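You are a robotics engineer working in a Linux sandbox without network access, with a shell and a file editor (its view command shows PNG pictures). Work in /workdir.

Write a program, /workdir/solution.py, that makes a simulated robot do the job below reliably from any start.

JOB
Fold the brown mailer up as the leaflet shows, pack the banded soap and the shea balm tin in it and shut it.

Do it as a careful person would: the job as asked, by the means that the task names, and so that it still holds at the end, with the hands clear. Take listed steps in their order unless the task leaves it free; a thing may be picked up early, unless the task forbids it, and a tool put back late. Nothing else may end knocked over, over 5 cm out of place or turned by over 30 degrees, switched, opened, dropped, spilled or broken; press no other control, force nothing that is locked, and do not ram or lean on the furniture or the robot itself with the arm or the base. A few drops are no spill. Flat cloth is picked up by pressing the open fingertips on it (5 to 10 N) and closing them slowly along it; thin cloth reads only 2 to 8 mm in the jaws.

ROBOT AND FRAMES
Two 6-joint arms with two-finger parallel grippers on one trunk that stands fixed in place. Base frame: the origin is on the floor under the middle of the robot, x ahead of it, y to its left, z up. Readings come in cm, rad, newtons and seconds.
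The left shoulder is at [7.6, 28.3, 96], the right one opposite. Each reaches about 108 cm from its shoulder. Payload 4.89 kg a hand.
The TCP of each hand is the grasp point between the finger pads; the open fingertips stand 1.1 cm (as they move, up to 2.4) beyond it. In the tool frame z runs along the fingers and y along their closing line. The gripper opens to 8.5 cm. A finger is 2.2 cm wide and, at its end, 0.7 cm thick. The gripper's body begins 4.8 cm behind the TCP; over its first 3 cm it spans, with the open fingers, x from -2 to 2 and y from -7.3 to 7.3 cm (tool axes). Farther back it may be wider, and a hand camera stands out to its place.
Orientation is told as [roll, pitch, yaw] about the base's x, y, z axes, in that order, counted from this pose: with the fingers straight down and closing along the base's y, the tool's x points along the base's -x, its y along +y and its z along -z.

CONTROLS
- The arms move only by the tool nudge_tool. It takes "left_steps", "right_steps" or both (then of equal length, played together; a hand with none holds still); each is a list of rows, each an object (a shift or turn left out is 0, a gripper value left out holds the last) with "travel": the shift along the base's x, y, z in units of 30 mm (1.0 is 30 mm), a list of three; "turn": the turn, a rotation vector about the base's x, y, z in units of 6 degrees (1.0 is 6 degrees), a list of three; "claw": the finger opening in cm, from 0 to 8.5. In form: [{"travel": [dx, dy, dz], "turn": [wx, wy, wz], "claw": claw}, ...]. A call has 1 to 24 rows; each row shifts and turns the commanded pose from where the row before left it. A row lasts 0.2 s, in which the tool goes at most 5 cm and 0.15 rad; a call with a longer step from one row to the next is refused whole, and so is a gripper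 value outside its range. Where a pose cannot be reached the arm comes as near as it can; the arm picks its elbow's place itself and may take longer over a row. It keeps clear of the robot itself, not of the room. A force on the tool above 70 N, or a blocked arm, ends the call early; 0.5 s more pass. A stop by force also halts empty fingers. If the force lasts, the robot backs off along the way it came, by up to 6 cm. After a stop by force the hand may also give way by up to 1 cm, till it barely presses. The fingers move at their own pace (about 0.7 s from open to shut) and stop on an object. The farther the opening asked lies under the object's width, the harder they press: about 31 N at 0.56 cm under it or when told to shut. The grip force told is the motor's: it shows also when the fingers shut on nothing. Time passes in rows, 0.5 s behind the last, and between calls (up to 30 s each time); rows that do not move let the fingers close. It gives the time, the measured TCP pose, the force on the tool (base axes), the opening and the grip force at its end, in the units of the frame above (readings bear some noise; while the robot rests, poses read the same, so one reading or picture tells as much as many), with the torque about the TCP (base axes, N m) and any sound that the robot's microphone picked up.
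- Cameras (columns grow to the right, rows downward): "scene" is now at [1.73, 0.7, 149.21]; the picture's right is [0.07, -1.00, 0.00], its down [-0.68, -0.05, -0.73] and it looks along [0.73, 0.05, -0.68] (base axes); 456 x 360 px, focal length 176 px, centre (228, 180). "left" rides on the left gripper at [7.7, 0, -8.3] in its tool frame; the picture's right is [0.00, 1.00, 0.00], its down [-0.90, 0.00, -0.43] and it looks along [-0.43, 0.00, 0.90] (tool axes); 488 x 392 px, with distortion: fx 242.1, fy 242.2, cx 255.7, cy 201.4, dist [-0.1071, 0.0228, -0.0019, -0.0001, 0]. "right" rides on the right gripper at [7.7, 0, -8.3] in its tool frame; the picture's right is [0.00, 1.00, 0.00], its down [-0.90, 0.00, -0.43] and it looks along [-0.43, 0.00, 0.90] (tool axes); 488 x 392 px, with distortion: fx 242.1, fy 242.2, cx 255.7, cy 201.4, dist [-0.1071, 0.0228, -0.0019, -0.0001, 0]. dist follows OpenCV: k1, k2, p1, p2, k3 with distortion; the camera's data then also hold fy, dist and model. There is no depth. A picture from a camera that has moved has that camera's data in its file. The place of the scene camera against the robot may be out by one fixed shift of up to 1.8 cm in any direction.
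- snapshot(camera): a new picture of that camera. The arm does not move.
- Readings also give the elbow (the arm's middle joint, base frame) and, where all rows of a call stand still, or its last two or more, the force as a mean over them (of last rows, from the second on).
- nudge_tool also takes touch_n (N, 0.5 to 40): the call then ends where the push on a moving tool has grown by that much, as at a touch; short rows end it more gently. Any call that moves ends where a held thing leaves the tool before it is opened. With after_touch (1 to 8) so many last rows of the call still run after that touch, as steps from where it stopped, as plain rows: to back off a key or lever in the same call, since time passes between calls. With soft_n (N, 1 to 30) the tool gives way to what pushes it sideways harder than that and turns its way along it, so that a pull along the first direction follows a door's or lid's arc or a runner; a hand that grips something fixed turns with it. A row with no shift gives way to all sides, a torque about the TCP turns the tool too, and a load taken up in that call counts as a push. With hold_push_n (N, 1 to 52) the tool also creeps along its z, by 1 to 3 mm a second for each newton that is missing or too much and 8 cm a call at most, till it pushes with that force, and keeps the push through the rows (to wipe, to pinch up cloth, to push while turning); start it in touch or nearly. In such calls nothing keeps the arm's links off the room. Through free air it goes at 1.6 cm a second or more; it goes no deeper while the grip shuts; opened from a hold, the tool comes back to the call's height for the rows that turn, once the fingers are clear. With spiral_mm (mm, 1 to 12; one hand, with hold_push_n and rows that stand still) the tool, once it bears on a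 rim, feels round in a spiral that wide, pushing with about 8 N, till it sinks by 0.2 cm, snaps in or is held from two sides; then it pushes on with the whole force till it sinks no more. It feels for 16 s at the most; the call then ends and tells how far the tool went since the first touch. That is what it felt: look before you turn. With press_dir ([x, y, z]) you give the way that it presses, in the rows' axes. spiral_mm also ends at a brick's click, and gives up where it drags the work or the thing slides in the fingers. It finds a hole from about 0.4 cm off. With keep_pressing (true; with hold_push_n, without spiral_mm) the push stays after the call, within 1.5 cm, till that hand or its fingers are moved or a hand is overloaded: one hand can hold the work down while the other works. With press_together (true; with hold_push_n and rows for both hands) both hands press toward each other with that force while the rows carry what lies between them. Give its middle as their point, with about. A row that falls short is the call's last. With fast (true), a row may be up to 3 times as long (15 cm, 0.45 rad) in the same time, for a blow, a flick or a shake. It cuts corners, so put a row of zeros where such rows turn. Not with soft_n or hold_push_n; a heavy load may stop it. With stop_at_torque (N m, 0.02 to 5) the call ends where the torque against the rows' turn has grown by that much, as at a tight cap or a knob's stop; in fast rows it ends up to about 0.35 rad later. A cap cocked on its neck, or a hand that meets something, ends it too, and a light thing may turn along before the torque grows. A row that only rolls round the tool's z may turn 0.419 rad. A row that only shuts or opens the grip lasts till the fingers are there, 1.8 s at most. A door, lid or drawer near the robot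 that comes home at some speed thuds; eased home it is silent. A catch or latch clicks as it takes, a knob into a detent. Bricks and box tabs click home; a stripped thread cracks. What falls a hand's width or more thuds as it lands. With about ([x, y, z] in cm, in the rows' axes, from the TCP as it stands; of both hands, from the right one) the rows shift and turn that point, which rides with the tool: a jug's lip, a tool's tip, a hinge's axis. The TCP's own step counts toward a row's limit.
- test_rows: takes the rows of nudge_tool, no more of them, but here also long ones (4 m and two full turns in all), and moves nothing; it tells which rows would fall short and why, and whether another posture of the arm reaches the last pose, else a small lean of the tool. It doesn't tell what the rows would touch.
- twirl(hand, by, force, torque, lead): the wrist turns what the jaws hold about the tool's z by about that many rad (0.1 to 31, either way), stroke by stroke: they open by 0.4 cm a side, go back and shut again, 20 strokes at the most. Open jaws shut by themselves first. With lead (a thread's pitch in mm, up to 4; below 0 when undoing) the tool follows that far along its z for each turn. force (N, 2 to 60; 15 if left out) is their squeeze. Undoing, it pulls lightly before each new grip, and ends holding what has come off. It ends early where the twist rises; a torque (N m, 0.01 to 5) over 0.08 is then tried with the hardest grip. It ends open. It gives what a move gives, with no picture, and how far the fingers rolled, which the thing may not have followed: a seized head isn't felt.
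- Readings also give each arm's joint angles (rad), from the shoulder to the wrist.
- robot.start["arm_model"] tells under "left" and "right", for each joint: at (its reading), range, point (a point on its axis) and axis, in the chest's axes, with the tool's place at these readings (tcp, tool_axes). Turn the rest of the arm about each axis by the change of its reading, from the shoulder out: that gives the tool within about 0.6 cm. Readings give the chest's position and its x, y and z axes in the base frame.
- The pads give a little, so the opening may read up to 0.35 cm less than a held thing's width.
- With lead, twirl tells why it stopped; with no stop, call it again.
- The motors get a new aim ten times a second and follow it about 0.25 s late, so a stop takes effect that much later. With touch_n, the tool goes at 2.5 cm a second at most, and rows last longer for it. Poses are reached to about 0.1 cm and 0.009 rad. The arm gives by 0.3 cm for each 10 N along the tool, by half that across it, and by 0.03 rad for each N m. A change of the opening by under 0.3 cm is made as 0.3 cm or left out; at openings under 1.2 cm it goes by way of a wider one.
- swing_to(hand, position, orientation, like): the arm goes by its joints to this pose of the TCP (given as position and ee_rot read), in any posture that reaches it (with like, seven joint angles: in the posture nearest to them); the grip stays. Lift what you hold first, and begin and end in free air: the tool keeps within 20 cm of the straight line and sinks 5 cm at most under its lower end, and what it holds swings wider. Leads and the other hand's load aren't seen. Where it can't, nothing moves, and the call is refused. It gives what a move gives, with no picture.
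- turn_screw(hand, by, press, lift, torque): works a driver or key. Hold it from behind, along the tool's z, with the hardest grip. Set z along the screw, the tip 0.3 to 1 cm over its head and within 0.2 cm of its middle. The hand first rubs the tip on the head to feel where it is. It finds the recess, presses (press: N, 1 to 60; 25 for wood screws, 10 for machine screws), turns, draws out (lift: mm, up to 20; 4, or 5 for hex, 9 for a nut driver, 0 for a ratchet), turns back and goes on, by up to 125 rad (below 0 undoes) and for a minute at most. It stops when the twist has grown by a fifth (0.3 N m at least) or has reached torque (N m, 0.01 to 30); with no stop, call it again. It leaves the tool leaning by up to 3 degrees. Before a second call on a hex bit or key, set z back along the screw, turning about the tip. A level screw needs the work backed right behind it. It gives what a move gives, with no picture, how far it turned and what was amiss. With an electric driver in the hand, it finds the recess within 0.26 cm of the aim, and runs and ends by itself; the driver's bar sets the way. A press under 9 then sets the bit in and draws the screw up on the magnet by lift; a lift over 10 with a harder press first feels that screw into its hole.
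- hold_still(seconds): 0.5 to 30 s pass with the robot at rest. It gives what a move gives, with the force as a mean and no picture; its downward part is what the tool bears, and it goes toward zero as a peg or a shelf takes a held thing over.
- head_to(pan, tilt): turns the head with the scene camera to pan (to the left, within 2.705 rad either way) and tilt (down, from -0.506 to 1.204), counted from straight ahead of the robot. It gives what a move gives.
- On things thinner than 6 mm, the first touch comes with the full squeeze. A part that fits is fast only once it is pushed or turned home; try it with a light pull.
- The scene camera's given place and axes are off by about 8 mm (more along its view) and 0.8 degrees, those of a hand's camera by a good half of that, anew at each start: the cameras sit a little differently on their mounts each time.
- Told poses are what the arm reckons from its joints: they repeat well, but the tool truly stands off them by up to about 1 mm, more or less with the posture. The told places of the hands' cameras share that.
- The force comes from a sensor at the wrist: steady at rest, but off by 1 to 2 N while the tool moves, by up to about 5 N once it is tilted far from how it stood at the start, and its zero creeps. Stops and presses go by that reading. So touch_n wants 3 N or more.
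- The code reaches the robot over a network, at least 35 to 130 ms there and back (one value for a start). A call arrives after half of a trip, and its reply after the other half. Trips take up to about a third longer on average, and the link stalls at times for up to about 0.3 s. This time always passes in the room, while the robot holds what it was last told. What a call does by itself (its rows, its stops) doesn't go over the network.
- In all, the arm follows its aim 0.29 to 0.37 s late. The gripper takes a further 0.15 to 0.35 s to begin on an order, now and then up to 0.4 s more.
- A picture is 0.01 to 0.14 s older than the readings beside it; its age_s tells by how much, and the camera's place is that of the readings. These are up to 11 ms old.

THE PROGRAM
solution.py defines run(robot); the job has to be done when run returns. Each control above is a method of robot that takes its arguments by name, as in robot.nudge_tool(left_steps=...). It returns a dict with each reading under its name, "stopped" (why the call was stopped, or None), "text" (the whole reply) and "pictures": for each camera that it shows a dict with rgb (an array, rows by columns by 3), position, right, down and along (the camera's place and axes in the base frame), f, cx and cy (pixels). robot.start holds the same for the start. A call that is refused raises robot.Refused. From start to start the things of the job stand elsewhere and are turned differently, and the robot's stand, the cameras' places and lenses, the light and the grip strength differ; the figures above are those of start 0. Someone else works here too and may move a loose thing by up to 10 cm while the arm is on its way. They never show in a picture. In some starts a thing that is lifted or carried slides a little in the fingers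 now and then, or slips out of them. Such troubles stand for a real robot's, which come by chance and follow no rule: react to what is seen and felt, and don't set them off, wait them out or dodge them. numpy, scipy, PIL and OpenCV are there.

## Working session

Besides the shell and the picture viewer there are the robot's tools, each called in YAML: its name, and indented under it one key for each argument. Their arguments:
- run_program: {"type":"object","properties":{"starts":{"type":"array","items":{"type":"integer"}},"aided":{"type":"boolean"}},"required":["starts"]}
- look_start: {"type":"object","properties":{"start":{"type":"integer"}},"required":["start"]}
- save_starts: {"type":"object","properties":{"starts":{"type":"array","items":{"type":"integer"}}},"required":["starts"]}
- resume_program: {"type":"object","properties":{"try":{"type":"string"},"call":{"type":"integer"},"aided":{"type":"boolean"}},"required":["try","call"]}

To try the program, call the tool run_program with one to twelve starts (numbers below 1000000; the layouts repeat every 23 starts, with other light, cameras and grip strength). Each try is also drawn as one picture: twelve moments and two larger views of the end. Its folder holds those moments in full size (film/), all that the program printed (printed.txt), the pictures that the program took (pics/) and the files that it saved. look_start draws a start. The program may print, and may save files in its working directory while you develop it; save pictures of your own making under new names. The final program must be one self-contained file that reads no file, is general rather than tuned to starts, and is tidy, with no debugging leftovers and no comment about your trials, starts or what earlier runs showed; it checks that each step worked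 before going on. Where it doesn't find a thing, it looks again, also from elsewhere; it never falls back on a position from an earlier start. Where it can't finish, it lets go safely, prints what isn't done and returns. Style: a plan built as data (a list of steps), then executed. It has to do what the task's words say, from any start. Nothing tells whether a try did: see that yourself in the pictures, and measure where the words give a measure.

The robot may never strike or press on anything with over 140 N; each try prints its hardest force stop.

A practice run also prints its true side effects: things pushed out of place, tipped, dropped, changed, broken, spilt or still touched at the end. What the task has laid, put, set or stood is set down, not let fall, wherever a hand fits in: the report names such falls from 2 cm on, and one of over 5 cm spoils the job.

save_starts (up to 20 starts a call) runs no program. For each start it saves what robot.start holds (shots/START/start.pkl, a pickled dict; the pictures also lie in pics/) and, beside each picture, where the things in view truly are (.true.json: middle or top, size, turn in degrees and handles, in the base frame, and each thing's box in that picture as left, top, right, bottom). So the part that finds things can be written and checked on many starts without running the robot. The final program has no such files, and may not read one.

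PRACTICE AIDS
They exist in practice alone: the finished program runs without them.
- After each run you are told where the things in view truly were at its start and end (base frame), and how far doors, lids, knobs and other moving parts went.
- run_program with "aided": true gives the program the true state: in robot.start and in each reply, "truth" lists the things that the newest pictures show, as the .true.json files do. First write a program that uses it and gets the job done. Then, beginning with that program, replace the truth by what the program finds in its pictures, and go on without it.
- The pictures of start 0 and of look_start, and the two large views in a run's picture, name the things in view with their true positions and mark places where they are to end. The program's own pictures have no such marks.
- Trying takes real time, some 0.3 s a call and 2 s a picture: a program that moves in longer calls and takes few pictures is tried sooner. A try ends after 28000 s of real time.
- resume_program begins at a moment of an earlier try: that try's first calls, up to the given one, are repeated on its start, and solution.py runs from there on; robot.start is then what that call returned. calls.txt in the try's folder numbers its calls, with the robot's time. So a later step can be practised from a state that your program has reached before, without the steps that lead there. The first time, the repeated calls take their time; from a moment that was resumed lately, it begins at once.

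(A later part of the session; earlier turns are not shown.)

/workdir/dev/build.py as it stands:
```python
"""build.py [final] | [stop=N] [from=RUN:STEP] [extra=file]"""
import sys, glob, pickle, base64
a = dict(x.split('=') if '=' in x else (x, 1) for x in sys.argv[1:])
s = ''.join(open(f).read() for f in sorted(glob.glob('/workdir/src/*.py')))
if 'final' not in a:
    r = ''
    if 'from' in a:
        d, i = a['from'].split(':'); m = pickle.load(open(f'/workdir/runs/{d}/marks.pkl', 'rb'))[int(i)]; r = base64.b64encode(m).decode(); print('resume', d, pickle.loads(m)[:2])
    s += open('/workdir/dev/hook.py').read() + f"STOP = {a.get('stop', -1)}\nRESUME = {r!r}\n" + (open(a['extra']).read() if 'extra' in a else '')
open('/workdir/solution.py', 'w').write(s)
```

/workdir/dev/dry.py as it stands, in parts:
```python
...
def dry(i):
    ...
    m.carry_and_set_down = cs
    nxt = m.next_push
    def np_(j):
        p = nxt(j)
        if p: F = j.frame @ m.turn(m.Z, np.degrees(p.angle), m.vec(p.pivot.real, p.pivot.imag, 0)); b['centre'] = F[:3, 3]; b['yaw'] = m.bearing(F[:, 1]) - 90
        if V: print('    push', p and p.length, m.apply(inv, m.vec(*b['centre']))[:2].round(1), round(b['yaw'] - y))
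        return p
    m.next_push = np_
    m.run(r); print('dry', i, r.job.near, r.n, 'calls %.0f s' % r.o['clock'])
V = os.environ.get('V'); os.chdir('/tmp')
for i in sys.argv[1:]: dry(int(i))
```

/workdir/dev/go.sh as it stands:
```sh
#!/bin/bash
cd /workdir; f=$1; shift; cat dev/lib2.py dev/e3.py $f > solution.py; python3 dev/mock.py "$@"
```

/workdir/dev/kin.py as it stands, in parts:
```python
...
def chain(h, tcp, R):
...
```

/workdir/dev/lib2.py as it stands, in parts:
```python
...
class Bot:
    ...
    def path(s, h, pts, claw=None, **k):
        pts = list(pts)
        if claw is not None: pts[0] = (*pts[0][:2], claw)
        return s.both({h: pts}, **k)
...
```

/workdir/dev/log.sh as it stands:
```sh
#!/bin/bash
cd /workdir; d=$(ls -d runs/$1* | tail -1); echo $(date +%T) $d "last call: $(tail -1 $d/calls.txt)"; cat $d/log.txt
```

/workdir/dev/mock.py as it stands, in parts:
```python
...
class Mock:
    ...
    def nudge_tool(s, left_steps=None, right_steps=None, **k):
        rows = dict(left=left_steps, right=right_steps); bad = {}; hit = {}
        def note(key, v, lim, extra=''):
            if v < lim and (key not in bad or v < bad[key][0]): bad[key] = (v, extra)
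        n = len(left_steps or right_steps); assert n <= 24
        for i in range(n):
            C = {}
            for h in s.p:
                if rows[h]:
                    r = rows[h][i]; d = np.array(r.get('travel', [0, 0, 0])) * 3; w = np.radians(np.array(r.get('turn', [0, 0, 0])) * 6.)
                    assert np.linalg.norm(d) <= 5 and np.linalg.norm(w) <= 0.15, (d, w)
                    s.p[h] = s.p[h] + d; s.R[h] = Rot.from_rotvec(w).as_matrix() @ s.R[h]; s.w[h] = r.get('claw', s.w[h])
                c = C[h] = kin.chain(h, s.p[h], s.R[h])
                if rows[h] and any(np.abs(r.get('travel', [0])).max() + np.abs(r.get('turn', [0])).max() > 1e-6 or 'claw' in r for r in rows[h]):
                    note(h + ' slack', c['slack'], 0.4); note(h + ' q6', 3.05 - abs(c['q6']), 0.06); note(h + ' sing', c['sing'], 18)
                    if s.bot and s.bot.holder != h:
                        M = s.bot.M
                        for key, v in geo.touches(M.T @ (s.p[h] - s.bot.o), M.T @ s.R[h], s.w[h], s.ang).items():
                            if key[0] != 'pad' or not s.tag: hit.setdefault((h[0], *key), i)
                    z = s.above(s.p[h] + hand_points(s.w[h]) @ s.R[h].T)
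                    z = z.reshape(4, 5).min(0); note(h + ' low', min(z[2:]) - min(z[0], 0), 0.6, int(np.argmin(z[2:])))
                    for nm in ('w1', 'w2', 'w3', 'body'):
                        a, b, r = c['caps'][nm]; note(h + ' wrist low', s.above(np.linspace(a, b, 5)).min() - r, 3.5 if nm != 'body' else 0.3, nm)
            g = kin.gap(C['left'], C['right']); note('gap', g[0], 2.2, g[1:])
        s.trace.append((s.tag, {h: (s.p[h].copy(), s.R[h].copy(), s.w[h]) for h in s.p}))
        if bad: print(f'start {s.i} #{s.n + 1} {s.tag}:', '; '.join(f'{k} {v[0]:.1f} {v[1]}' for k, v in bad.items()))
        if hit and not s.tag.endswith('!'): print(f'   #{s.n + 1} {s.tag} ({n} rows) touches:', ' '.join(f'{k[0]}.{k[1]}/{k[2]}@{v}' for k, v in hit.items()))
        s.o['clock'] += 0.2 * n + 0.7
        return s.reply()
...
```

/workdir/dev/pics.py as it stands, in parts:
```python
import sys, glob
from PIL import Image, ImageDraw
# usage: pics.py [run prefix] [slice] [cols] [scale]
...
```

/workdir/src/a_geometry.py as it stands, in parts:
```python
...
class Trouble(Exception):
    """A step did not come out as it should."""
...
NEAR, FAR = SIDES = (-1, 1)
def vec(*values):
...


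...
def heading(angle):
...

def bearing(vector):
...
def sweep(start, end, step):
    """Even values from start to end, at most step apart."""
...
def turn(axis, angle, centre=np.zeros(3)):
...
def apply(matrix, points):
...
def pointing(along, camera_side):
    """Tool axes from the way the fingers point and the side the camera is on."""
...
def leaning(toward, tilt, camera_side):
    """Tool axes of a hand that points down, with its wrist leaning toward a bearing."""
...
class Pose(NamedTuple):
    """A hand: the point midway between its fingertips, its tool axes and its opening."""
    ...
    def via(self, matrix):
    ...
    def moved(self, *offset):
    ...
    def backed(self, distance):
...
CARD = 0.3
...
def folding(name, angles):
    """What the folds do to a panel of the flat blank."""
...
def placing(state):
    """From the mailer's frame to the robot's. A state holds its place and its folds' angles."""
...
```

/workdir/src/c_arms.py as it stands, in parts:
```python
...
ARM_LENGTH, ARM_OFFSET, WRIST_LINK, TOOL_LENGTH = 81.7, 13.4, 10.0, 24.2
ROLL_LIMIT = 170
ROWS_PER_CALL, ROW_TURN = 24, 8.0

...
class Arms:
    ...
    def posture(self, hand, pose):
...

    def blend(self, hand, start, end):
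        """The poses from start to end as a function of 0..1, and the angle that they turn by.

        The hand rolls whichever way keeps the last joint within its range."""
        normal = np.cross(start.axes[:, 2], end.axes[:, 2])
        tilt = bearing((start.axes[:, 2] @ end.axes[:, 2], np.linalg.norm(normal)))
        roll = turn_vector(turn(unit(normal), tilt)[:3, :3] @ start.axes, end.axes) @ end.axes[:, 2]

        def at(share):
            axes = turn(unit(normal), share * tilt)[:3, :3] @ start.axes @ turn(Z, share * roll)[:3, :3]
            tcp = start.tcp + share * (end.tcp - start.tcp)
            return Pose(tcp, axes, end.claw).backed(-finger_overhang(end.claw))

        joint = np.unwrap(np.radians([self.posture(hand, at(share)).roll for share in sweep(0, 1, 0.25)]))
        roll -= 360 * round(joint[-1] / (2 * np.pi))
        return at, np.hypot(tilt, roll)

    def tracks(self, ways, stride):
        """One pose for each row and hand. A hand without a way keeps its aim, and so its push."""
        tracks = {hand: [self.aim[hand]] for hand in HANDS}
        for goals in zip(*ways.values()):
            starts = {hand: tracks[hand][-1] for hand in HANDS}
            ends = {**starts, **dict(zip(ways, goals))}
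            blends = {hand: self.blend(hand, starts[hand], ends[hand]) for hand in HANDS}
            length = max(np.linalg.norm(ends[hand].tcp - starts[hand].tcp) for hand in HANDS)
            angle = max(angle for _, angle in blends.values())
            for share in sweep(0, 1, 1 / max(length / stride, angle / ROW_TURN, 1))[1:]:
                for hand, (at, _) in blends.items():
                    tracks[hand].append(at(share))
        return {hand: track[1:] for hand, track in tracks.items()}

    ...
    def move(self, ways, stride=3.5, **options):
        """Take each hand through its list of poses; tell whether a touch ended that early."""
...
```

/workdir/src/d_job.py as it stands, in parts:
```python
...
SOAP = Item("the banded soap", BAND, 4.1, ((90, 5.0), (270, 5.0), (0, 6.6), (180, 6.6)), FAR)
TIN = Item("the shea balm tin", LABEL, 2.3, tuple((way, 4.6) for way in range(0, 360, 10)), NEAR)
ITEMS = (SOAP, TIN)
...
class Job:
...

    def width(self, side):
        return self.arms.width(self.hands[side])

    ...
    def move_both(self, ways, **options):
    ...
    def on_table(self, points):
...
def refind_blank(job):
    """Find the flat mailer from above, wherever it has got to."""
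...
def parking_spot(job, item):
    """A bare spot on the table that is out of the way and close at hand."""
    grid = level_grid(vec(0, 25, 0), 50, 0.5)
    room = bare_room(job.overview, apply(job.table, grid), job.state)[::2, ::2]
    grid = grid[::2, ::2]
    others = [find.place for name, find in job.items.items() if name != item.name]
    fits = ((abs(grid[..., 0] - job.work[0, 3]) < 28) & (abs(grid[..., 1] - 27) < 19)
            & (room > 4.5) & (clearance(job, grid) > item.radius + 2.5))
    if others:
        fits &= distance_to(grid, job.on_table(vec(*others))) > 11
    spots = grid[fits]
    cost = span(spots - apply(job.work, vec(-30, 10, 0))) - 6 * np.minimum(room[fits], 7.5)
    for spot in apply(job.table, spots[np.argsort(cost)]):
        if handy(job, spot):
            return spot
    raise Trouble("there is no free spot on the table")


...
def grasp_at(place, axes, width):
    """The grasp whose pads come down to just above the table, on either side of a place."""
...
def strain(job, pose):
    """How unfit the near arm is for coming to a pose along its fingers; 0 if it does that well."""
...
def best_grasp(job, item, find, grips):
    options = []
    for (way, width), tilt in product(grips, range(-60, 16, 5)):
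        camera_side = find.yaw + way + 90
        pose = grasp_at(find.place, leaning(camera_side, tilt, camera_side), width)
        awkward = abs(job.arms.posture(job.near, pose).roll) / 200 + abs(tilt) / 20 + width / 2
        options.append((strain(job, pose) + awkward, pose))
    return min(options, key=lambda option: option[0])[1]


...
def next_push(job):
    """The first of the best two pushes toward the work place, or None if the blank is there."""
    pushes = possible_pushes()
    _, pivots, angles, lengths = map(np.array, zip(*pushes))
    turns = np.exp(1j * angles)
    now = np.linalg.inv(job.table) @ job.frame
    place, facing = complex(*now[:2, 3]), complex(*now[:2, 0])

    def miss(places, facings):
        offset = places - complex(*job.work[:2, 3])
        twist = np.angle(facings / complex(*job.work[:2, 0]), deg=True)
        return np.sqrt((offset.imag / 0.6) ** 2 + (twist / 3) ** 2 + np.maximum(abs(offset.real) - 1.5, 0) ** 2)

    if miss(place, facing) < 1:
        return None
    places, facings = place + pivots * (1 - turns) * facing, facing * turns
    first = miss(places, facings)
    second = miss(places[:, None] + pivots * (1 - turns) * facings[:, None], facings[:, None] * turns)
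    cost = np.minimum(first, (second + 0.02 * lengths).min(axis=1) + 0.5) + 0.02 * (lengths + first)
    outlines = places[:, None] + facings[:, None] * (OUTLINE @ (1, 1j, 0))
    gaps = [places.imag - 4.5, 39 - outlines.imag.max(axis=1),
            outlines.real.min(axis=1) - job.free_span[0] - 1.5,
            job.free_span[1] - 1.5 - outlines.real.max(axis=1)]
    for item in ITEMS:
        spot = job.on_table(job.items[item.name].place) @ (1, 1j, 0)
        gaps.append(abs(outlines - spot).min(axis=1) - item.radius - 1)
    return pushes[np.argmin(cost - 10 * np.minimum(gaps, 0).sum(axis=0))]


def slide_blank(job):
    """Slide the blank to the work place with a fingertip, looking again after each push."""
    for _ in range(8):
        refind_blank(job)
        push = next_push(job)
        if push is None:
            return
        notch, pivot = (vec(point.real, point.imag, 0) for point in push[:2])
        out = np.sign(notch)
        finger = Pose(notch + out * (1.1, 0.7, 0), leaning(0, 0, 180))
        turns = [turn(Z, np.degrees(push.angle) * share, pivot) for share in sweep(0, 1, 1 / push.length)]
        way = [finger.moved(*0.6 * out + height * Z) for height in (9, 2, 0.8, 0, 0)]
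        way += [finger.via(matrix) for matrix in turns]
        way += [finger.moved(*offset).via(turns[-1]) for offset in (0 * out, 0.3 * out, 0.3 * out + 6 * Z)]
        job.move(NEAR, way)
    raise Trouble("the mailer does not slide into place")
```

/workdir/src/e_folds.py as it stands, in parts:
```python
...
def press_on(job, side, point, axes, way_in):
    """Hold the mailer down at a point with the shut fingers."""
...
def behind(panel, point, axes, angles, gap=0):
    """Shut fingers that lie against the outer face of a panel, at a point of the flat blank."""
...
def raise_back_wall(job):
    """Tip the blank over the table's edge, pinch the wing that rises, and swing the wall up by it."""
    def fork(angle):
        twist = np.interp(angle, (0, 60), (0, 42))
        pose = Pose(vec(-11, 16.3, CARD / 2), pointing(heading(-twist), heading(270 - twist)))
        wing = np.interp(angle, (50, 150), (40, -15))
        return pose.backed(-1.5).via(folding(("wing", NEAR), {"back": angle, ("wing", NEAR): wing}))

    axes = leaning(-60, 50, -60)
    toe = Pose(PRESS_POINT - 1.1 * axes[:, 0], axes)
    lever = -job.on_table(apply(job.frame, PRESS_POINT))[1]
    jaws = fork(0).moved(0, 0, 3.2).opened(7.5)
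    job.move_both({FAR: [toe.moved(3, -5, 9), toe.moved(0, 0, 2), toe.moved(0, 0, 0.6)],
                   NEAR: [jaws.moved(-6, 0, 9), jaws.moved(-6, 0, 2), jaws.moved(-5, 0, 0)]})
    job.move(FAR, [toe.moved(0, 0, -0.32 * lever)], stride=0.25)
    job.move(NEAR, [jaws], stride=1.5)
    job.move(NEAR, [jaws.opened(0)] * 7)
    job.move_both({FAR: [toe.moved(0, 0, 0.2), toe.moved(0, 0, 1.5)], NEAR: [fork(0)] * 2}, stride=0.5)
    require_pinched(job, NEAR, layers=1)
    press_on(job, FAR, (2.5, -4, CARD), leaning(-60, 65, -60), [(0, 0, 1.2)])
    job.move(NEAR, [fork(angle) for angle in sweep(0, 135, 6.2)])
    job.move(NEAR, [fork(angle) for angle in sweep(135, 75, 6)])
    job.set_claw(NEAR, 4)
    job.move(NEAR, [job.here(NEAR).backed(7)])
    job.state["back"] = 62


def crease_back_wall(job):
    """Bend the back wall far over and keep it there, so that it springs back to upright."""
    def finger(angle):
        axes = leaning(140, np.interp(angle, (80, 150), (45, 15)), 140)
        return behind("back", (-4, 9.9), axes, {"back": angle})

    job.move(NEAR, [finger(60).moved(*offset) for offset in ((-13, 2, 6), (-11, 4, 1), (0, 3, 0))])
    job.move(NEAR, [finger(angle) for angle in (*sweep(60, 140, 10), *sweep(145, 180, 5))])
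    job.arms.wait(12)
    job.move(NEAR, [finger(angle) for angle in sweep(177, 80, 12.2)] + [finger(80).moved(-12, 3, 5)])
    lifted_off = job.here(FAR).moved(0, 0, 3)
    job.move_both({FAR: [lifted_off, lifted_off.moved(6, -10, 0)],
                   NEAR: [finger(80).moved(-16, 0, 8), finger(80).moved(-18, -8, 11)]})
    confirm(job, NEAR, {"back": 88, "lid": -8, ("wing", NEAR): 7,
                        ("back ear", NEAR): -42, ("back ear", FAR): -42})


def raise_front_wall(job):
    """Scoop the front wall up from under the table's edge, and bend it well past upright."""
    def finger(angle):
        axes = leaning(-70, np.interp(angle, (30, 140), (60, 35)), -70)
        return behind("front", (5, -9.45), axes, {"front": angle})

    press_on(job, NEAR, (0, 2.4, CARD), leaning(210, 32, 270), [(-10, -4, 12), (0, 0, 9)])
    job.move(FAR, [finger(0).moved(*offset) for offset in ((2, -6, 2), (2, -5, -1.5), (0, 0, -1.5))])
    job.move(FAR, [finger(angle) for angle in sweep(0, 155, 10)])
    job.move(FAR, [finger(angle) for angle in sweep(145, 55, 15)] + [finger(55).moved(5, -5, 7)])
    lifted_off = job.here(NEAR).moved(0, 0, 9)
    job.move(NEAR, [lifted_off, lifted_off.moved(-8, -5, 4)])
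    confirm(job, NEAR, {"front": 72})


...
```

View /workdir/v/a.png

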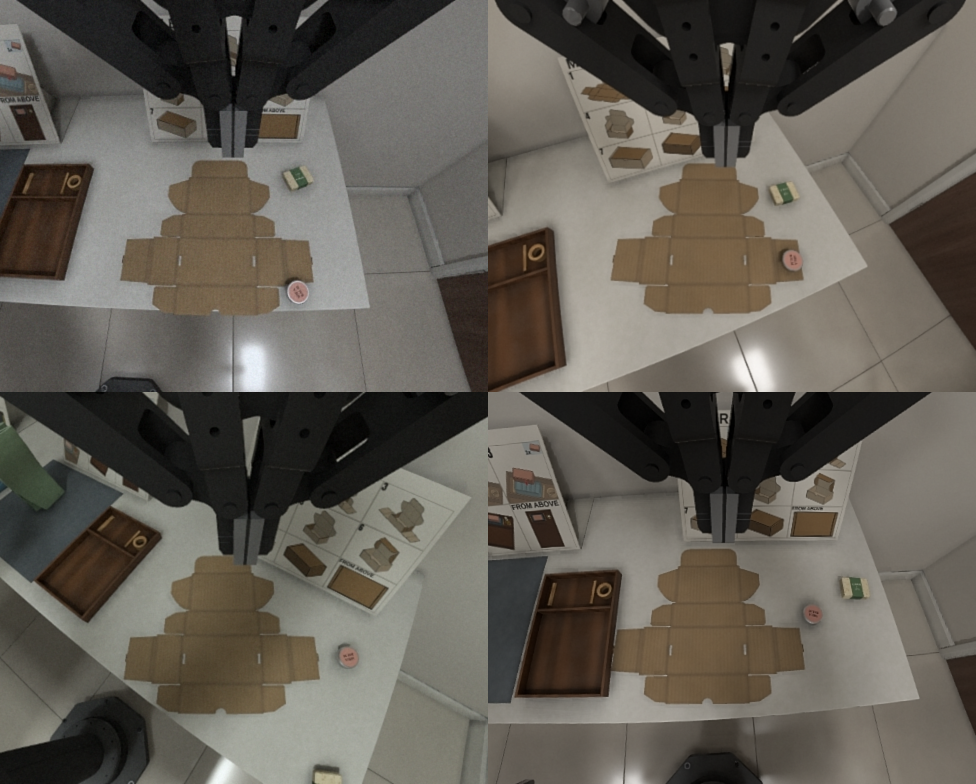

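```bash
cd /workdir && python3 - <<'E'
import re
s=open('src/d_job.py').read()
s=s.replace("(abs(grid[..., 0] - job.work[0, 3]) < 28) & (abs(grid[..., 1] - 27) < 19)","(abs(grid[..., 0] - job.work[0, 3] + 6) < 32) & (abs(grid[..., 1] - 29) < 21)")
open('src/d_job.py','w').write(s)
E
python3 dev/build.py && V=1 python3 dev/dry.py 8
```

```text
    the shea balm tin tilt 25 w 4.6 to [16. 40.]
    the banded soap tilt 20 w 6.6 to [ 5. 42.]
    push 14 [33.9  5.5] -12
    push 10 [41.9 10.6] -17
    push 6.5 [39.3  8.2] -31
    push None [39.3  8.2] -31
    the banded soap tilt 0 w 5.0 to [43.  9.]
    the shea balm tin tilt 0 w 4.6 to [37. 12.]
dry 8 left 210 calls 430 s
```

```bash
cd /workdir && nproc && (for i in $(seq 0 22); do echo $i; done | xargs -P 4 -I{} sh -c 'V=1 python3 dev/dry.py {} > /tmp/dry{}.txt 2>&1'); for i in $(seq 0 22); do cat /tmp/dry$i.txt | grep -v "tilt 0 w" | grep -v "push [0-9]" | tr -s ' ' | sed 's/the shea balm //; s/the banded //' | tr '\n' '|'; echo; done
```

```text
2
 soap tilt 25 w 5.0 to [18. 42.]| push None [42.2 8.2] -30|dry 0 left 204 calls 401 s|
 tin tilt 30 w 4.6 to [30. 32.]| soap tilt 15 w 6.6 to [19. 32.]|start 1 #43 slide_blank:976<attempt:1276: left slack -1.6 | push None [49.7 8.1] -31|start 1 #196 shut_lid:1212<attempt:1276: left slack -0.6 |dry 1 left 206 calls 404 s|
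 tin tilt 10 w 4.6 to [21. 33.]| soap tilt 45 w 5.0 to [18. 44.]|start 2 #42 slide_blank:976<attempt:1276: left slack -0.6 |start 2 #50 slide_blank:976<attempt:1276: left slack -0.4 | push None [43.5 9. ] -30|start 2 #199 shut_lid:1212<attempt:1276: left slack 0.2 |dry 2 left 209 calls 415 s|
 tin tilt 15 w 4.6 to [16. 39.]| soap tilt 5 w 6.6 to [ 5. 42.]| push None [40.7 8.7] -30|dry 3 left 212 calls 428 s|
 tin tilt 5 w 4.6 to [33. 32.]| soap tilt 10 w 5.0 to [22. 33.]|start 4 #49 slide_blank:976<attempt:1276: left slack -9.9 |start 4 #50 slide_blank:976<attempt:1276: left slack -2.9 | push None [52.7 8.3] -29|start 4 #64 crease_back_wall:1087<attempt:1276: left slack 0.3 |start 4 #156 fold_tuck:1188<attempt:1276: left slack 0.3 |start 4 #197 shut_lid:1212<attempt:1276: left slack -2.6 |dry 4 left 207 calls 404 s|
 tin tilt 15 w 4.6 to [18. 32.]|start 5 #31 pick_up:844<clear_away:877: left q6 -0.1 |start 5 #33 pick_up:848<clear_away:877: left q6 -0.1 |start 5 #34 pick_up:849<clear_away:877: left q6 -0.1 | soap tilt 30 w 5.0 to [17. 43.]|start 5 #35 carry_and_set_down:861<cs:39: left q6 -0.1 | push None [37.8 8.2] -29|dry 5 left 206 calls 405 s|
 tin tilt 5 w 4.6 to [21. 32.]| soap tilt 5 w 5.0 to [19. 43.]| push None [46.5 8.3] -31|dry 6 left 208 calls 413 s|
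 tin tilt 20 w 4.6 to [18. 36.]| soap tilt 45 w 5.0 to [ 8. 42.]| push None [38. 8.4] -30|dry 7 left 210 calls 425 s|
 tin tilt 25 w 4.6 to [16. 40.]| soap tilt 20 w 6.6 to [ 5. 42.]| push None [39.3 8.2] -31|dry 8 left 210 calls 430 s|
 soap tilt 45 w 5.0 to [13. 42.]|start 9 #41 slide_blank:976<attempt:1276: left slack -1.2 | push None [41.3 8.5] -31|start 9 #60 crease_back_wall:1087<attempt:1276: left slack 0.1 |start 9 #126 roll_side:1147<attempt:1276: right slack 0.2 |start 9 #194 shut_lid:1212<attempt:1276: left slack -0.1 |dry 9 left 204 calls 403 s|
 tin tilt 5 w 4.6 to [27. 32.]| soap tilt 35 w 6.6 to [19. 40.]|start 10 #41 slide_blank:976<attempt:1276: left slack -1.0 | push None [51.1 8.5] -30|dry 10 left 208 calls 414 s|
 tin tilt 20 w 4.6 to [25. 33.]| soap tilt 35 w 5.0 to [17. 41.]|start 11 #42 slide_blank:976<attempt:1276: left slack -0.9 | push None [46.8 8.5] -30|dry 11 left 205 calls 409 s|
/workdir/dev/dry.py:38: RuntimeWarning: invalid value encountered in arccos| if V: print(' ', item.name, 'tilt %.0f' % np.degrees(np.arccos(-a.axes[2, 2])), 'w', goal.claw, 'to', m.apply(inv, t['centre'])[:2].round(0))| soap tilt nan w 5.0 to [69. 15.]| push None [42.2 6. ] 1|start 12 #49 raise_back_wall:1074<attempt:1276: right q6 0.0 |start 12 #51 raise_back_wall:1074<attempt:1276: right q6 -0.0 |start 12 #52 raise_back_wall:1075<attempt:1276: right q6 -0.0 |start 12 #53 raise_back_wall:1075<attempt:1276: right q6 -0.0 |start 12 #61 crease_back_wall:1092<attempt:1276: right q6 0.0 |start 12 #62 look:638<confirm:1040: right q6 0.0 |start 12 #66 raise_front_wall:1105<attempt:1276: gap 2.1 ('w2', 'upper')|start 12 #67 raise_front_wall:1106<attempt:1276: gap 0.9 ('w3', 'upper')|start 12 #68 raise_front_wall:1107<attempt:1276: gap 0.9 ('w3', 'upper')|start 12 #70 look:638<confirm:1040: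 gap 2.0 ('w2', 'upper')|dry 12 right 200 calls 407 s|
/workdir/dev/dry.py:38: RuntimeWarning: invalid value encountered in arccos| if V: print(' ', item.name, 'tilt %.0f' % np.degrees(np.arccos(-a.axes[2, 2])), 'w', goal.claw, 'to', m.apply(inv, t['centre'])[:2].round(0))| tin tilt 25 w 4.6 to [16. 40.]|start 13 #31 pick_up:844<clear_away:877: left q6 0.1 |start 13 #32 pick_up:844<clear_away:877: left q6 0.0 |start 13 #34 pick_up:848<clear_away:877: left q6 0.0 |start 13 #35 pick_up:849<clear_away:877: left q6 0.0 | soap tilt 30 w 6.6 to [ 5. 42.]|start 13 #36 carry_and_set_down:861<cs:39: left q6 0.0 |start 13 #52 slide_blank:976<attempt:1276: left slack -1.4 | push None [38.5 8.5] -29| soap tilt nan w 5.0 to [42. 9.]| tin tilt nan w 4.6 to [37. 12.]|dry 13 left 211 calls 431 s|
 tin tilt 20 w 4.6 to [21. 32.]| soap tilt 25 w 5.0 to [19. 43.]|start 14 #44 slide_blank:976<attempt:1276: left slack -1.3 | push None [42.5 8.4] -30|dry 14 left 211 calls 425 s|
 soap tilt 35 w 6.6 to [20. 33.]|start 15 #42 slide_blank:976<attempt:1276: left slack -2.3 | push None [51.5 8.7] -29|start 15 #194 shut_lid:1212<attempt:1276: left slack -1.1 |dry 15 left 204 calls 399 s|
 tin tilt 45 w 4.6 to [20. 32.]| soap tilt 40 w 6.6 to [19. 43.]|start 16 #47 slide_blank:976<attempt:1276: left slack -1.4 | push None [42.3 8.6] -30|dry 16 left 206 calls 406 s|
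 tin tilt 15 w 4.6 to [24. 33.]| soap tilt 5 w 6.6 to [16. 41.]| push None [45.7 8.5] -30|dry 17 left 209 calls 414 s|
/workdir/dev/dry.py:38: RuntimeWarning: invalid value encountered in arccos| if V: print(' ', item.name, 'tilt %.0f' % np.degrees(np.arccos(-a.axes[2, 2])), 'w', goal.claw, 'to', m.apply(inv, t['centre'])[:2].round(0))| tin tilt 5 w 4.6 to [31. 32.]| soap tilt 5 w 5.0 to [20. 33.]|start 18 #41 slide_blank:976<attempt:1276: left slack -3.0 | push None [52. 8.7] -30| soap tilt nan w 5.0 to [55. 9.]| tin tilt nan w 4.6 to [50. 12.]|dry 18 left 208 calls 405 s|
 tin tilt 25 w 4.6 to [17. 37.]| soap tilt 25 w 5.0 to [19. 48.]| push None [41.4 8.6] -30|dry 19 left 210 calls 427 s|
 tin tilt 30 w 4.6 to [17. 37.]| soap tilt 15 w 5.0 to [19. 48.]| push None [42. 8.4] -31|dry 20 left 214 calls 438 s|
 push None [42.2 6. ] -1|dry 21 right 207 calls 402 s|
 tin tilt 15 w 4.6 to [25. 32.]| soap tilt 10 w 5.0 to [18. 41.]|start 22 #41 slide_blank:976<attempt:1276: left slack -0.1 |start 22 #49 slide_blank:976<attempt:1276: left slack -2.7 | push None [51. 8.4] -30|dry 22 left 208 calls 409 s|
```

```bash
cd /workdir && python3 - <<'E'
s=open('src/c_arms.py').read()
s=s.replace('''    def blend(self, hand, start, end):''','''    def within_reach(self, hand, pose):
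        """A pose, leaned about its tip toward the shoulder if it lies a little too far off."""
        axis = heading(bearing(self.shoulders[hand] - pose.tip) + 90)
        for lean in range(9):
            leaned = pose.via(turn(axis, lean, pose.tip))
            if self.posture(hand, leaned).slack > 0.5:
                break
        return leaned

    def blend(self, hand, start, end):''')
s=s.replace('''            ends = {**starts, **dict(zip(ways, goals))}''','''            ends = {**starts, **dict(zip(ways, map(self.within_reach, ways, goals)))}''')
open('src/c_arms.py','w').write(s)
s=open('src/d_job.py').read()
s=s.replace('''    for (way, width), tilt in product(grips, range(-60, 16, 5)):
        camera_side = find.yaw + way + 90
        pose = grasp_at(find.place, leaning(camera_side, tilt, camera_side), width)
        awkward = abs(job.arms.posture(job.near, pose).roll) / 200 + abs(tilt) / 20 + width / 2
        options.append((strain(job, pose) + awkward, pose))''','''    for (way, width), skew, tilt in product(grips, (0, -10, 10), range(-60, 26, 5)):
        camera_side = find.yaw + way + skew + 90
        pose = grasp_at(find.place, leaning(camera_side, tilt, camera_side), width)
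        roll = job.arms.posture(job.near, pose).roll
        awkward = abs(roll) / 200 + abs(tilt) / 20 + abs(skew) / 8 + width / 2
        options.append((strain(job, pose) + awkward, pose))''')
s=s.replace("for way in range(0, 360, 10)","for way in range(0, 360, 20)")
s=s.replace("    _, pivots, angles, lengths = map","    notches, pivots, angles, lengths = map")
s=s.replace('''    for item in ITEMS:
        spot = job.on_table(job.items''','''    shoulder = job.on_table(job.arms.shoulders[job.near]) @ (1, 1j, 0)
    for finger in (place + facing * notches, places + facings * notches):
        gaps.append(UPRIGHT_REACH - abs(finger - shoulder))
    for item in ITEMS:
        spot = job.on_table(job.items''')
open('src/d_job.py','w').write(s)
s=open('src/c_arms.py').read()
s=s.replace("ROLL_LIMIT = 170\n","ROLL_LIMIT, UPRIGHT_REACH = 170, 91.5\n")
open('src/c_arms.py','w').write(s)
s=open('dev/dry.py').read()
s=s.replace("np.arccos(-a.axes[2, 2])","np.arccos(min(1, -a.axes[2, 2]))").replace("r.o['clock'])\n","r.o['clock'], 'shoulders', *m.apply(np.linalg.inv(r.job.table @ r.job.work), m.vec(*r.job.arms.shoulders.values()))[:, :2].round())\n")
open('dev/dry.py','w').write(s)
E
cat > dev/dryall.sh <<'E'
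#!/bin/bash
cd /workdir; python3 dev/build.py; L=${@:-$(seq 0 22)}
for i in $L; do echo $i; done | OMP_NUM_THREADS=1 xargs -P 2 -I{} sh -c 'python3 dev/dry.py {} > /tmp/dry{}.txt 2>&1'
for i in $L; do cat /tmp/dry$i.txt | grep -v "tilt 0 w" | tr -s ' ' | sed 's/the shea balm //; s/the banded //; s/<attempt:[0-9]*//; s/^start [0-9]* //' | tr '\n' '|'; echo; done
E
chmod +x dev/dryall.sh; time dev/dryall.sh
```

```text
dry 0 left 204 calls 395 s shoulders [-44. -57.] [ 37. -79.]|
dry 1 left 206 calls 405 s shoulders [-43. -63.] [ 38. -85.]|
dry 2 left 209 calls 415 s shoulders [-43. -62.] [ 39. -84.]|
dry 3 left 212 calls 428 s shoulders [-34. -57.] [ 47. -79.]|
slide the mailer to the table's edge: the mailer does not slide into place|slide the mailer to the table's edge: the mailer does not slide into place|dry 4 left 92 calls 219 s shoulders [-46. -64.] [ 36. -86.]|
dry 5 left 206 calls 405 s shoulders [-38. -59.] [ 44. -81.]|
dry 6 left 208 calls 413 s shoulders [-40. -55.] [ 41. -77.]|
dry 7 left 209 calls 418 s shoulders [-44. -57.] [ 37. -79.]|
dry 8 left 209 calls 419 s shoulders [-38. -60.] [ 43. -81.]|
dry 9 left 204 calls 403 s shoulders [-38. -65.] [ 44. -87.]|
dry 10 left 208 calls 414 s shoulders [-46. -58.] [ 35. -80.]|
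dry 11 left 204 calls 401 s shoulders [-46. -58.] [ 36. -80.]|
#49 raise_back_wall:1087: right q6 0.0 |#51 raise_back_wall:1087: right q6 -0.0 |#52 raise_back_wall:1088: right q6 -0.0 |#53 raise_back_wall:1088: right q6 -0.0 |#61 crease_back_wall:1105: right q6 0.0 |#62 look:647<confirm:1053: right q6 0.0 |#66 raise_front_wall:1118: gap 2.1 ('w2', 'upper')|#67 raise_front_wall:1119: gap 0.9 ('w3', 'upper')|#68 raise_front_wall:1120: gap 0.9 ('w3', 'upper')|#70 look:647<confirm:1053: gap 2.0 ('w2', 'upper')|dry 12 right 200 calls 407 s shoulders [ 79. -43.] [ -5. -43.]|
dry 13 left 209 calls 424 s shoulders [-44. -58.] [ 37. -79.]|
dry 14 left 209 calls 410 s shoulders [-41. -62.] [ 40. -83.]|
slide the mailer to the table's edge: the mailer does not slide into place|slide the mailer to the table's edge: the mailer does not slide into place|dry 15 left 93 calls 225 s shoulders [-44. -63.] [ 37. -85.]|
dry 16 left 206 calls 406 s shoulders [-46. -58.] [ 36. -80.]|
dry 17 left 209 calls 414 s shoulders [-42. -56.] [ 39. -78.]|
slide the mailer to the table's edge: the mailer does not slide into place|slide the mailer to the table's edge: the mailer does not slide into place|dry 18 left 91 calls 219 s shoulders [-47. -59.] [ 34. -81.]|
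dry 19 left 209 calls 419 s shoulders [-43. -57.] [ 38. -79.]|
dry 20 left 214 calls 438 s shoulders [-37. -59.] [ 44. -81.]|
dry 21 right 207 calls 402 s shoulders [ 58. -43.] [-26. -43.]|
slide the mailer to the table's edge: the mailer does not slide into place|slide the mailer to the table's edge: the mailer does not slide into place|dry 22 left 98 calls 226 s shoulders [-45. -58.] [ 36. -80.]|
real	2m27.278s
user	4m32.956s
sys	0m13.137s
```

```bash
cd /workdir && python3 - <<'E'
s=open('src/d_job.py').read()
s=s.replace("    notches, pivots, angles, lengths = map","    _, pivots, angles, lengths = map")
s=s.replace('''    shoulder = job.on_table(job.arms.shoulders[job.near]) @ (1, 1j, 0)
    for finger in (place + facing * notches, places + facings * notches):
        gaps.append(UPRIGHT_REACH - abs(finger - shoulder))
''','')
i=s.index("def slide_blank(job):")
s=s[:i]+'''def pushing_way(push, lean):
    notch, pivot = (vec(point.real, point.imag, 0) for point in push[:2])
    out = np.sign(notch)
    finger = Pose(notch + out * (1.1, 0.7, 0), leaning(0, 0, 180)).via(turn(Y, -lean * out[0], notch))
    turns = [turn(Z, np.degrees(push.angle) * share, pivot) for share in sweep(0, 1, 1 / push.length)]
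    return ([finger.moved(*0.6 * out + height * Z) for height in (9, 2, 0.8, 0, 0)]
            + [finger.via(matrix) for matrix in turns]
            + [finger.moved(*offset).via(turns[-1]) for offset in (0 * out, 0.3 * out, 0.3 * out + 6 * Z)])


def slide_blank(job):
    """Slide the blank to the work place with a fingertip, looking again after each push."""
    def slack(way):
        return min(1, *[job.arms.posture(job.near, pose.via(job.frame)).slack for pose in way])

    for _ in range(8):
        refind_blank(job)
        push = next_push(job)
        if push is None:
            return
        job.move(NEAR, max((pushing_way(push, lean) for lean in range(0, 31, 5)), key=slack))
    raise Trouble("the mailer does not slide into place")
'''
open('src/d_job.py','w').write(s)
s=open('src/c_arms.py').read()
s=s.replace("ROLL_LIMIT, UPRIGHT_REACH = 170, 91.5\n","ROLL_LIMIT = 170\n")
open('src/c_arms.py','w').write(s)
E
cat > /tmp/s12.py <<'E'
import sys; sys.path.insert(0,'/workdir/dev'); import kin
for f in 'a_geometry b_vision c_arms d_job e_folds'.split(): exec(open(f'/workdir/src/{f}.py').read())
def fork(angle, t0=0, w0=40):
    twist = np.interp(angle, (0, 60), (t0, 42))
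    pose = Pose(vec(-11, 16.3, CARD / 2), pointing(heading(-twist), heading(270 - twist)))
    wing = np.interp(angle, (50, 150), (w0, -15))
    return pose.backed(-1.5).via(folding(("wing", NEAR), {"back": angle, ("wing", NEAR): wing}))
def finger(angle,az):
    axes = leaning(az, np.interp(angle, (30, 140), (60, 35)), az)
    return behind("front", (5, -9.45), axes, {"front": angle})
for dy in (-3,0,3,6):
  for yaw in (-4,0,4,10):
    F=placing(dict(x=49,y=-37+dy,z=74,yaw=-90-yaw,handedness=-1))
    ch=lambda h,p: kin.chain(h,p.via(F).tcp,p.via(F).axes)
    o=[round(np.degrees(ch('right',fork(a))['q6'])) for a in (0,20,60,135)],[round(np.degrees(ch('right',fork(0,t).moved(-6,0,5))['q6'])) for t in (0,-15,15)]
    g=[min(kin.gap(ch('left',finger(a,az)),ch('right',Pose(vec(0,2.4,0),leaning(210,32,270)))) for a in range(0,156,15)) for az in (-70,-55)]
    print(dy,yaw,*o,[(round(x[0],1),*x[1:]) for x in g])
E
python3 /tmp/s12.py
```

```text
-3 -4 [-51, -66, -93, 162] [-55, -52, -57] [(np.float64(-4.1), 'w3', 'upper'), (np.float64(0.7), 'w3', 'upper')]
-3 0 [-49, -64, -90, 164] [-53, -49, -55] [(np.float64(-2.5), 'w3', 'upper'), (np.float64(2.9), 'w3', 'upper')]
-3 4 [-47, -62, -88, 166] [-51, -47, -54] [(np.float64(-0.6), 'w3', 'upper'), (np.float64(4.5), 'fing', 'link')]
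-3 10 [-44, -58, -84, 170] [-49, -43, -52] [(np.float64(2.7), 'w3', 'upper'), (np.float64(4.5), 'fing', 'link')]
0 -4 [-49, -64, -90, 164] [-53, -49, -55] [(np.float64(-2.3), 'w3', 'upper'), (np.float64(3.1), 'w3', 'upper')]
0 0 [-47, -61, -87, 167] [-51, -47, -54] [(np.float64(-0.4), 'w3', 'upper'), (np.float64(4.5), 'fing', 'link')]
0 4 [-45, -59, -85, 169] [-49, -44, -52] [(np.float64(1.7), 'w3', 'upper'), (np.float64(4.5), 'fing', 'link')]
0 10 [-41, -56, -81, 172] [-47, -40, -50] [(np.float64(2.8), 'link', 'cam'), (np.float64(4.5), 'fing', 'link')]
3 -4 [-47, -61, -87, 167] [-51, -46, -54] [(np.float64(-0.1), 'w3', 'upper'), (np.float64(4.5), 'fing', 'link')]
3 0 [-44, -59, -85, 170] [-49, -44, -52] [(np.float64(2.0), 'w3', 'upper'), (np.float64(4.5), 'fing', 'link')]
3 4 [-42, -57, -82, 172] [-47, -41, -51] [(np.float64(2.8), 'link', 'cam'), (np.float64(4.5), 'fing', 'link')]
3 10 [-38, -53, -78, 176] [-44, -37, -48] [(np.float64(2.8), 'link', 'cam'), (np.float64(4.5), 'fing', 'link')]
6 -4 [-44, -59, -84, 171] [-49, -43, -52] [(np.float64(2.3), 'w3', 'upper'), (np.float64(4.5), 'fing', 'link')]
6 0 [-42, -56, -81, 173] [-47, -40, -50] [(np.float64(2.8), 'link', 'cam'), (np.float64(4.5), 'fing', 'link')]
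6 4 [-39, -54, -79, 176] [-45, -38, -49] [(np.float64(2.8), 'link', 'cam'), (np.float64(4.5), 'fing', 'link')]
6 10 [-35, -50, -74, -180] [-42, -33, -47] [(np.float64(2.8), 'link', 'cam'), (np.float64(4.5), 'fing', 'link')]
```

```bash
cd /workdir && python3 - <<'E'
s=open('src/e_folds.py').read()
s=s.replace('''    def fork(angle):
        twist = np.interp(angle, (0, 60), (0, 42))
        pose = Pose(vec(-11, 16.3, CARD / 2), pointing(heading(-twist), heading(270 - twist)))
''','''    def fork(angle):
        twist = np.interp(angle, (0, 60), (0, 42))
        pose = Pose(vec(-11, 16.3, CARD / 2), pointing(heading(-twist), heading(camera_side - twist)))
''')
s=s.replace('''    axes = leaning(-60, 50, -60)
    toe =''','''    for camera_side in (270, 90):
        if job.arms.can_roll(job.near, [fork(angle).via(job.frame) for angle in sweep(0, 135, 10)]):
            break
    axes = leaning(-60, 50, -60)
    toe =''')
s=s.replace('''        axes = leaning(-70, np.interp(angle, (30, 140), (60, 35)), -70)
        return behind("front", (5, -9.45), axes, {"front": angle})
''','''        axes = leaning(homeward, np.interp(angle, (30, 140), (60, 35)), homeward)
        return behind("front", (5, -9.45), axes, {"front": angle})
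''')
s=s.replace('''    press_on(job, NEAR, (0, 2.4, CARD)''','''    homeward = np.clip(bearing(job.shoulder(FAR)) - 5, -70, -50)
    press_on(job, NEAR, (0, 2.4, CARD)''')
s=s.replace('''    job.move_both({FAR: [lifted_off, lifted_off.moved(6, -10, 0)],
                   NEAR: [finger(80).moved(-16, 0, 8), finger(80).moved(-18, -8, 11)]})''','''    job.move_both({FAR: [lifted_off, lifted_off.moved(6, -10, 0)],
                   NEAR: [Pose(vec(-19, 7, 12), leaning(165, 35, 165)), Pose(vec(-22, -2, 16), leaning(200, 30, 200))]})''')
open('src/e_folds.py','w').write(s)
s=open('src/d_job.py').read()
s=s.replace('''    def width(self, side):''','''    def shoulder(self, side):
        return apply(np.linalg.inv(self.frame), self.arms.shoulders[self.hands[side]])

    def width(self, side):''')
open('src/d_job.py','w').write(s)
s=open('src/c_arms.py').read()
s=s.replace('''    def within_reach(self''','''    def rolls(self, hand, way):
        """The last joint's angles along a way."""
        return np.unwrap([self.posture(hand, pose).roll for pose in way], period=360)

    def can_roll(self, hand, way):
        return abs(self.rolls(hand, way)).max() < ROLL_LIMIT

    def within_reach(self''')
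s=s.replace('''        joint = np.unwrap(np.radians([self.posture(hand, at(share)).roll for share in sweep(0, 1, 0.25)]))
        roll -= 360 * round(joint[-1] / (2 * np.pi))''','''        roll -= 360 * round(self.rolls(hand, map(at, sweep(0, 1, 0.25)))[-1] / 360)''')
open('src/c_arms.py','w').write(s)
s=open('dev/mock.py').read()
s=s.replace("3.05 - abs(c['q6']), 0.06)","np.degrees(3.05 - abs(c['q6'])), 4 if 'pick' in s.tag or 'carry' in s.tag else 10)")
open('dev/mock.py','w').write(s)
E
dev/dryall.sh 4 12 15 18 21 22
```

```text
dry 4 left 207 calls 404 s shoulders [-46. -64.] [ 36. -86.]|
#55 crease_back_wall:1115: right q6 8.1 |#58 crease_back_wall:1118: right q6 8.4 |dry 12 right 198 calls 393 s shoulders [ 79. -43.] [ -5. -43.]|
dry 15 left 204 calls 399 s shoulders [-44. -63.] [ 37. -85.]|
dry 18 left 208 calls 405 s shoulders [-47. -59.] [ 34. -81.]|
dry 21 right 207 calls 401 s shoulders [ 58. -43.] [-26. -43.]|
dry 22 left 208 calls 410 s shoulders [-45. -58.] [ 36. -80.]|
```

run_program:
  starts: [8]
  aided: true

```text
start 8: the program ran to its end; ended at 70 s after 44 calls; force stops 0; side effects: none; picture: runs/043_start8/film.png
truly, at the start (base frame, cm): brown mailer middle [74.2, 25.9, 74.1], turned -27.0 degrees; banded soap middle [93.9, -1.0, 75.0], turned -136.0 degrees; brown mailer inside top [74.4, 26.2, 74.3], turned -27.0 degrees; shea balm tin middle [102.0, 15.3, 74.9], turned -10.0 degrees; brown mailer left back ear middle [68.2, 37.8, 74.1], turned to 0.0 degrees (shut 90.0, open 0.0); brown mailer left inner wall middle [58.0, 34.0, 74.1], turned to -0.0 degrees (shut 90.0, open 0.0); gift tray middle [53.0, 56.6, 75.4], turned -45.0 degrees; brown mailer left lid wing middle [72.6, 44.6, 74.1], turned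 to 0.0 degrees (shut 90.0, open 0.0); brown mailer left wall top middle [60.8, 32.6, 74.1], turned to -0.0 degrees (shut 90.0, open 0.0); brown mailer left outer wall middle [63.7, 31.2, 74.1], turned to -0.0 degrees (shut 90.0, open 0.0); brown mailer back wall middle [77.8, 33.1, 74.1], turned to -0.0 degrees (shut 90.0, open 0.0); brown mailer left front ear middle [61.1, 23.6, 74.1], turned to -0.0 degrees (shut 90.0, open 0.0); brown mailer lid middle [81.4, 40.1, 74.1], turned to -0.0 degrees (shut 90.0, open 0.0); brown mailer tuck flap middle [84.8, 46.8, 74.1], turned to -0.0 degrees (shut 90.0, open 0.0); brown mailer front wall middle [70.6, 18.7, 74.1], turned to 0.0 degrees (shut 90.0, open 0.0); brown mailer right lid wing middle [90.2, 35.7, 74.1], turned to 0.0 degrees (shut 90.0, open 0.0)
truly, at the end (base frame, cm): brown mailer middle [74.2, 25.9, 74.1], turned -27.0 degrees; banded soap middle [93.9, -1.0, 75.0], turned -136.0 degrees; brown mailer inside top [74.4, 26.2, 74.3], turned -27.0 degrees; shea balm tin middle [102.0, 15.3, 74.9], turned -10.0 degrees; brown mailer right inner wall middle [90.4, 17.7, 74.1], turned to -0.0 degrees (shut 90.0, open 0.0); brown mailer right outer wall middle [84.7, 20.6, 74.1], turned to -0.0 degrees (shut 90.0, open 0.0); brown mailer right back ear middle [87.4, 28.1, 74.1], turned to 0.0 degrees (shut 90.0, open 0.0); brown mailer right front ear middle [80.2, 14.0, 74.1], turned to -0.0 degrees (shut 90.0, open 0.0); brown mailer back wall middle [77.8, 33.1, 74.1], turned to -0.0 degrees (shut 90.0, open 0.0); mailer leaflet middle [108.9, 45.8, 87.3], turned -46.0 degrees; brown mailer front wall middle [70.6, 18.7, 74.1], turned to 0.0 degrees (shut 90.0, open 0.0); brown mailer lid middle [81.4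, 40.1, 74.1], turned to -0.0 degrees (shut 90.0, open 0.0); brown mailer left back ear middle [68.2, 37.8, 74.1], turned to 0.0 degrees (shut 90.0, open 0.0); brown mailer left outer wall middle [63.7, 31.2, 74.1], turned to -0.0 degrees (shut 90.0, open 0.0); brown mailer left front ear middle [61.1, 23.6, 74.1], turned to -0.0 degrees (shut 90.0, open 0.0); brown mailer left lid wing middle [72.6, 44.6, 74.1], turned to 0.0 degrees (shut 90.0, open 0.0)
truly, parts that move: brown mailer left back ear turns from 90 (shut) to 0 (open) degrees: 0 at the start, 0 to 0 on the way, 0 at the end; brown mailer left inner wall turns from 90 (shut) to 0 (open) degrees: -0 at the start, -0 to -0 on the way, -0 at the end; brown mailer left lid wing turns from 90 (shut) to 0 (open) degrees: 0 at the start, 0 to 0 on the way, 0 at the end; brown mailer left wall top turns from 90 (shut) to 0 (open) degrees: -0 at the start, -0 to -0 on the way, -0 at the end; brown mailer left outer wall turns from 90 (shut) to 0 (open) degrees: -0 at the start, -0 to -0 on the way, -0 at the end; brown mailer back wall turns from 90 (shut) to 0 (open) degrees: -0 at the start, -0 to -0 on the way, -0 at the end; brown mailer left front ear turns from 90 (shut) to 0 (open) degrees: -0 at the start, -0 to -0 on the way, -0 at the end; brown mailer lid turns from 90 (shut) to 0 (open) degrees: -0 at the start, -0 to -0 on the way, -0 at the end
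clear the tin away: the shea balm tin has gone
clear the tin away: the shea balm tin has gone
clear the tin away: the shea balm tin has gone
clear the tin away: the shea balm tin has gone
```

```bash
cd /workdir && dev/log.sh | head -40; python3 dev/pics.py - 0:6 3 0.8
```

```text
11:14:41 runs/043_start8 last call: 44 70.1 s nudge_tool
== 0 find the mailer (call 0)
#1 rest_h:676 F(-0.9 -59.6 26.9) OFF(-0.4 -1.7 y1 t0) soap(29.6 -16.2 0.0 y72 t0) tin(29.1 2.0 -0.1 y18 t0)
== 1 measure the mailer and the table (call 1)
#2 look:6:656 N(-0.0 2.5 36.4)
#3 look:6:657 snap
#4 look:6:656 N(-4.9 8.9 22.7) OFF(-0.3 0.0 y-0 t0)
#5 look:6:657 snap
#6 look:6:656 N(4.8 -1.6 22.6)
#7 look:6:657 snap
#8 look:6:656 N(-0.1 -0.1 46.1) OFF(-0.0 -0.0 y0 t0)
#9 look:6:657 snap
#10 feel_t:730 N(-10.6 33.0 3.0)
#11 feel_t:731 N(-10.6 33.0 -0.1) touch
#12 feel_t:733 N(-10.5 32.9 12.0)
z 74.01 work [2.  8.5] -30 span (np.float64(-27.5), np.float64(50.0)) near left
== 2 clear the tin away (call 12)
#13 look:6:656 N(26.0 2.2 16.5)
#14 look:6:657 snap
#15 look:6:656 N(26.3 2.3 16.6)
#16 look:6:657 snap
#17 pick_u:863 N(28.7 2.9 6.2) w7.41
#18 pick_u:864 snap
PRINT clear the tin away: the shea balm tin has gone
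#19 withdr:1297 N(28.5 2.9 6.5) w8.51
#20 withdr:1299 N(26.0 2.1 16.9) w8.51
#21 look:6:656 N(26.1 2.5 16.5)
#22 look:6:657 snap
#23 look:6:656
#24 look:6:657 snap
#25 pick_u:863 N(28.7 2.9 6.1) w7.47
#26 pick_u:864 snap
PRINT clear the tin away: the shea balm tin has gone
#27 withdr:1297 N(28.5 2.9 6.4) w8.51
#28 withdr:1299 N(26.1 2.1 16.9) w8.51
#29 look:6:656 N(26.2 2.6 16.6)
#30 look:6:657 snap
#31 look:6:656
#32 look:6:657 snap
#33 pick_u:863 N(28.6 2.9 6.1) w7.41
runs/043_start8 6
```

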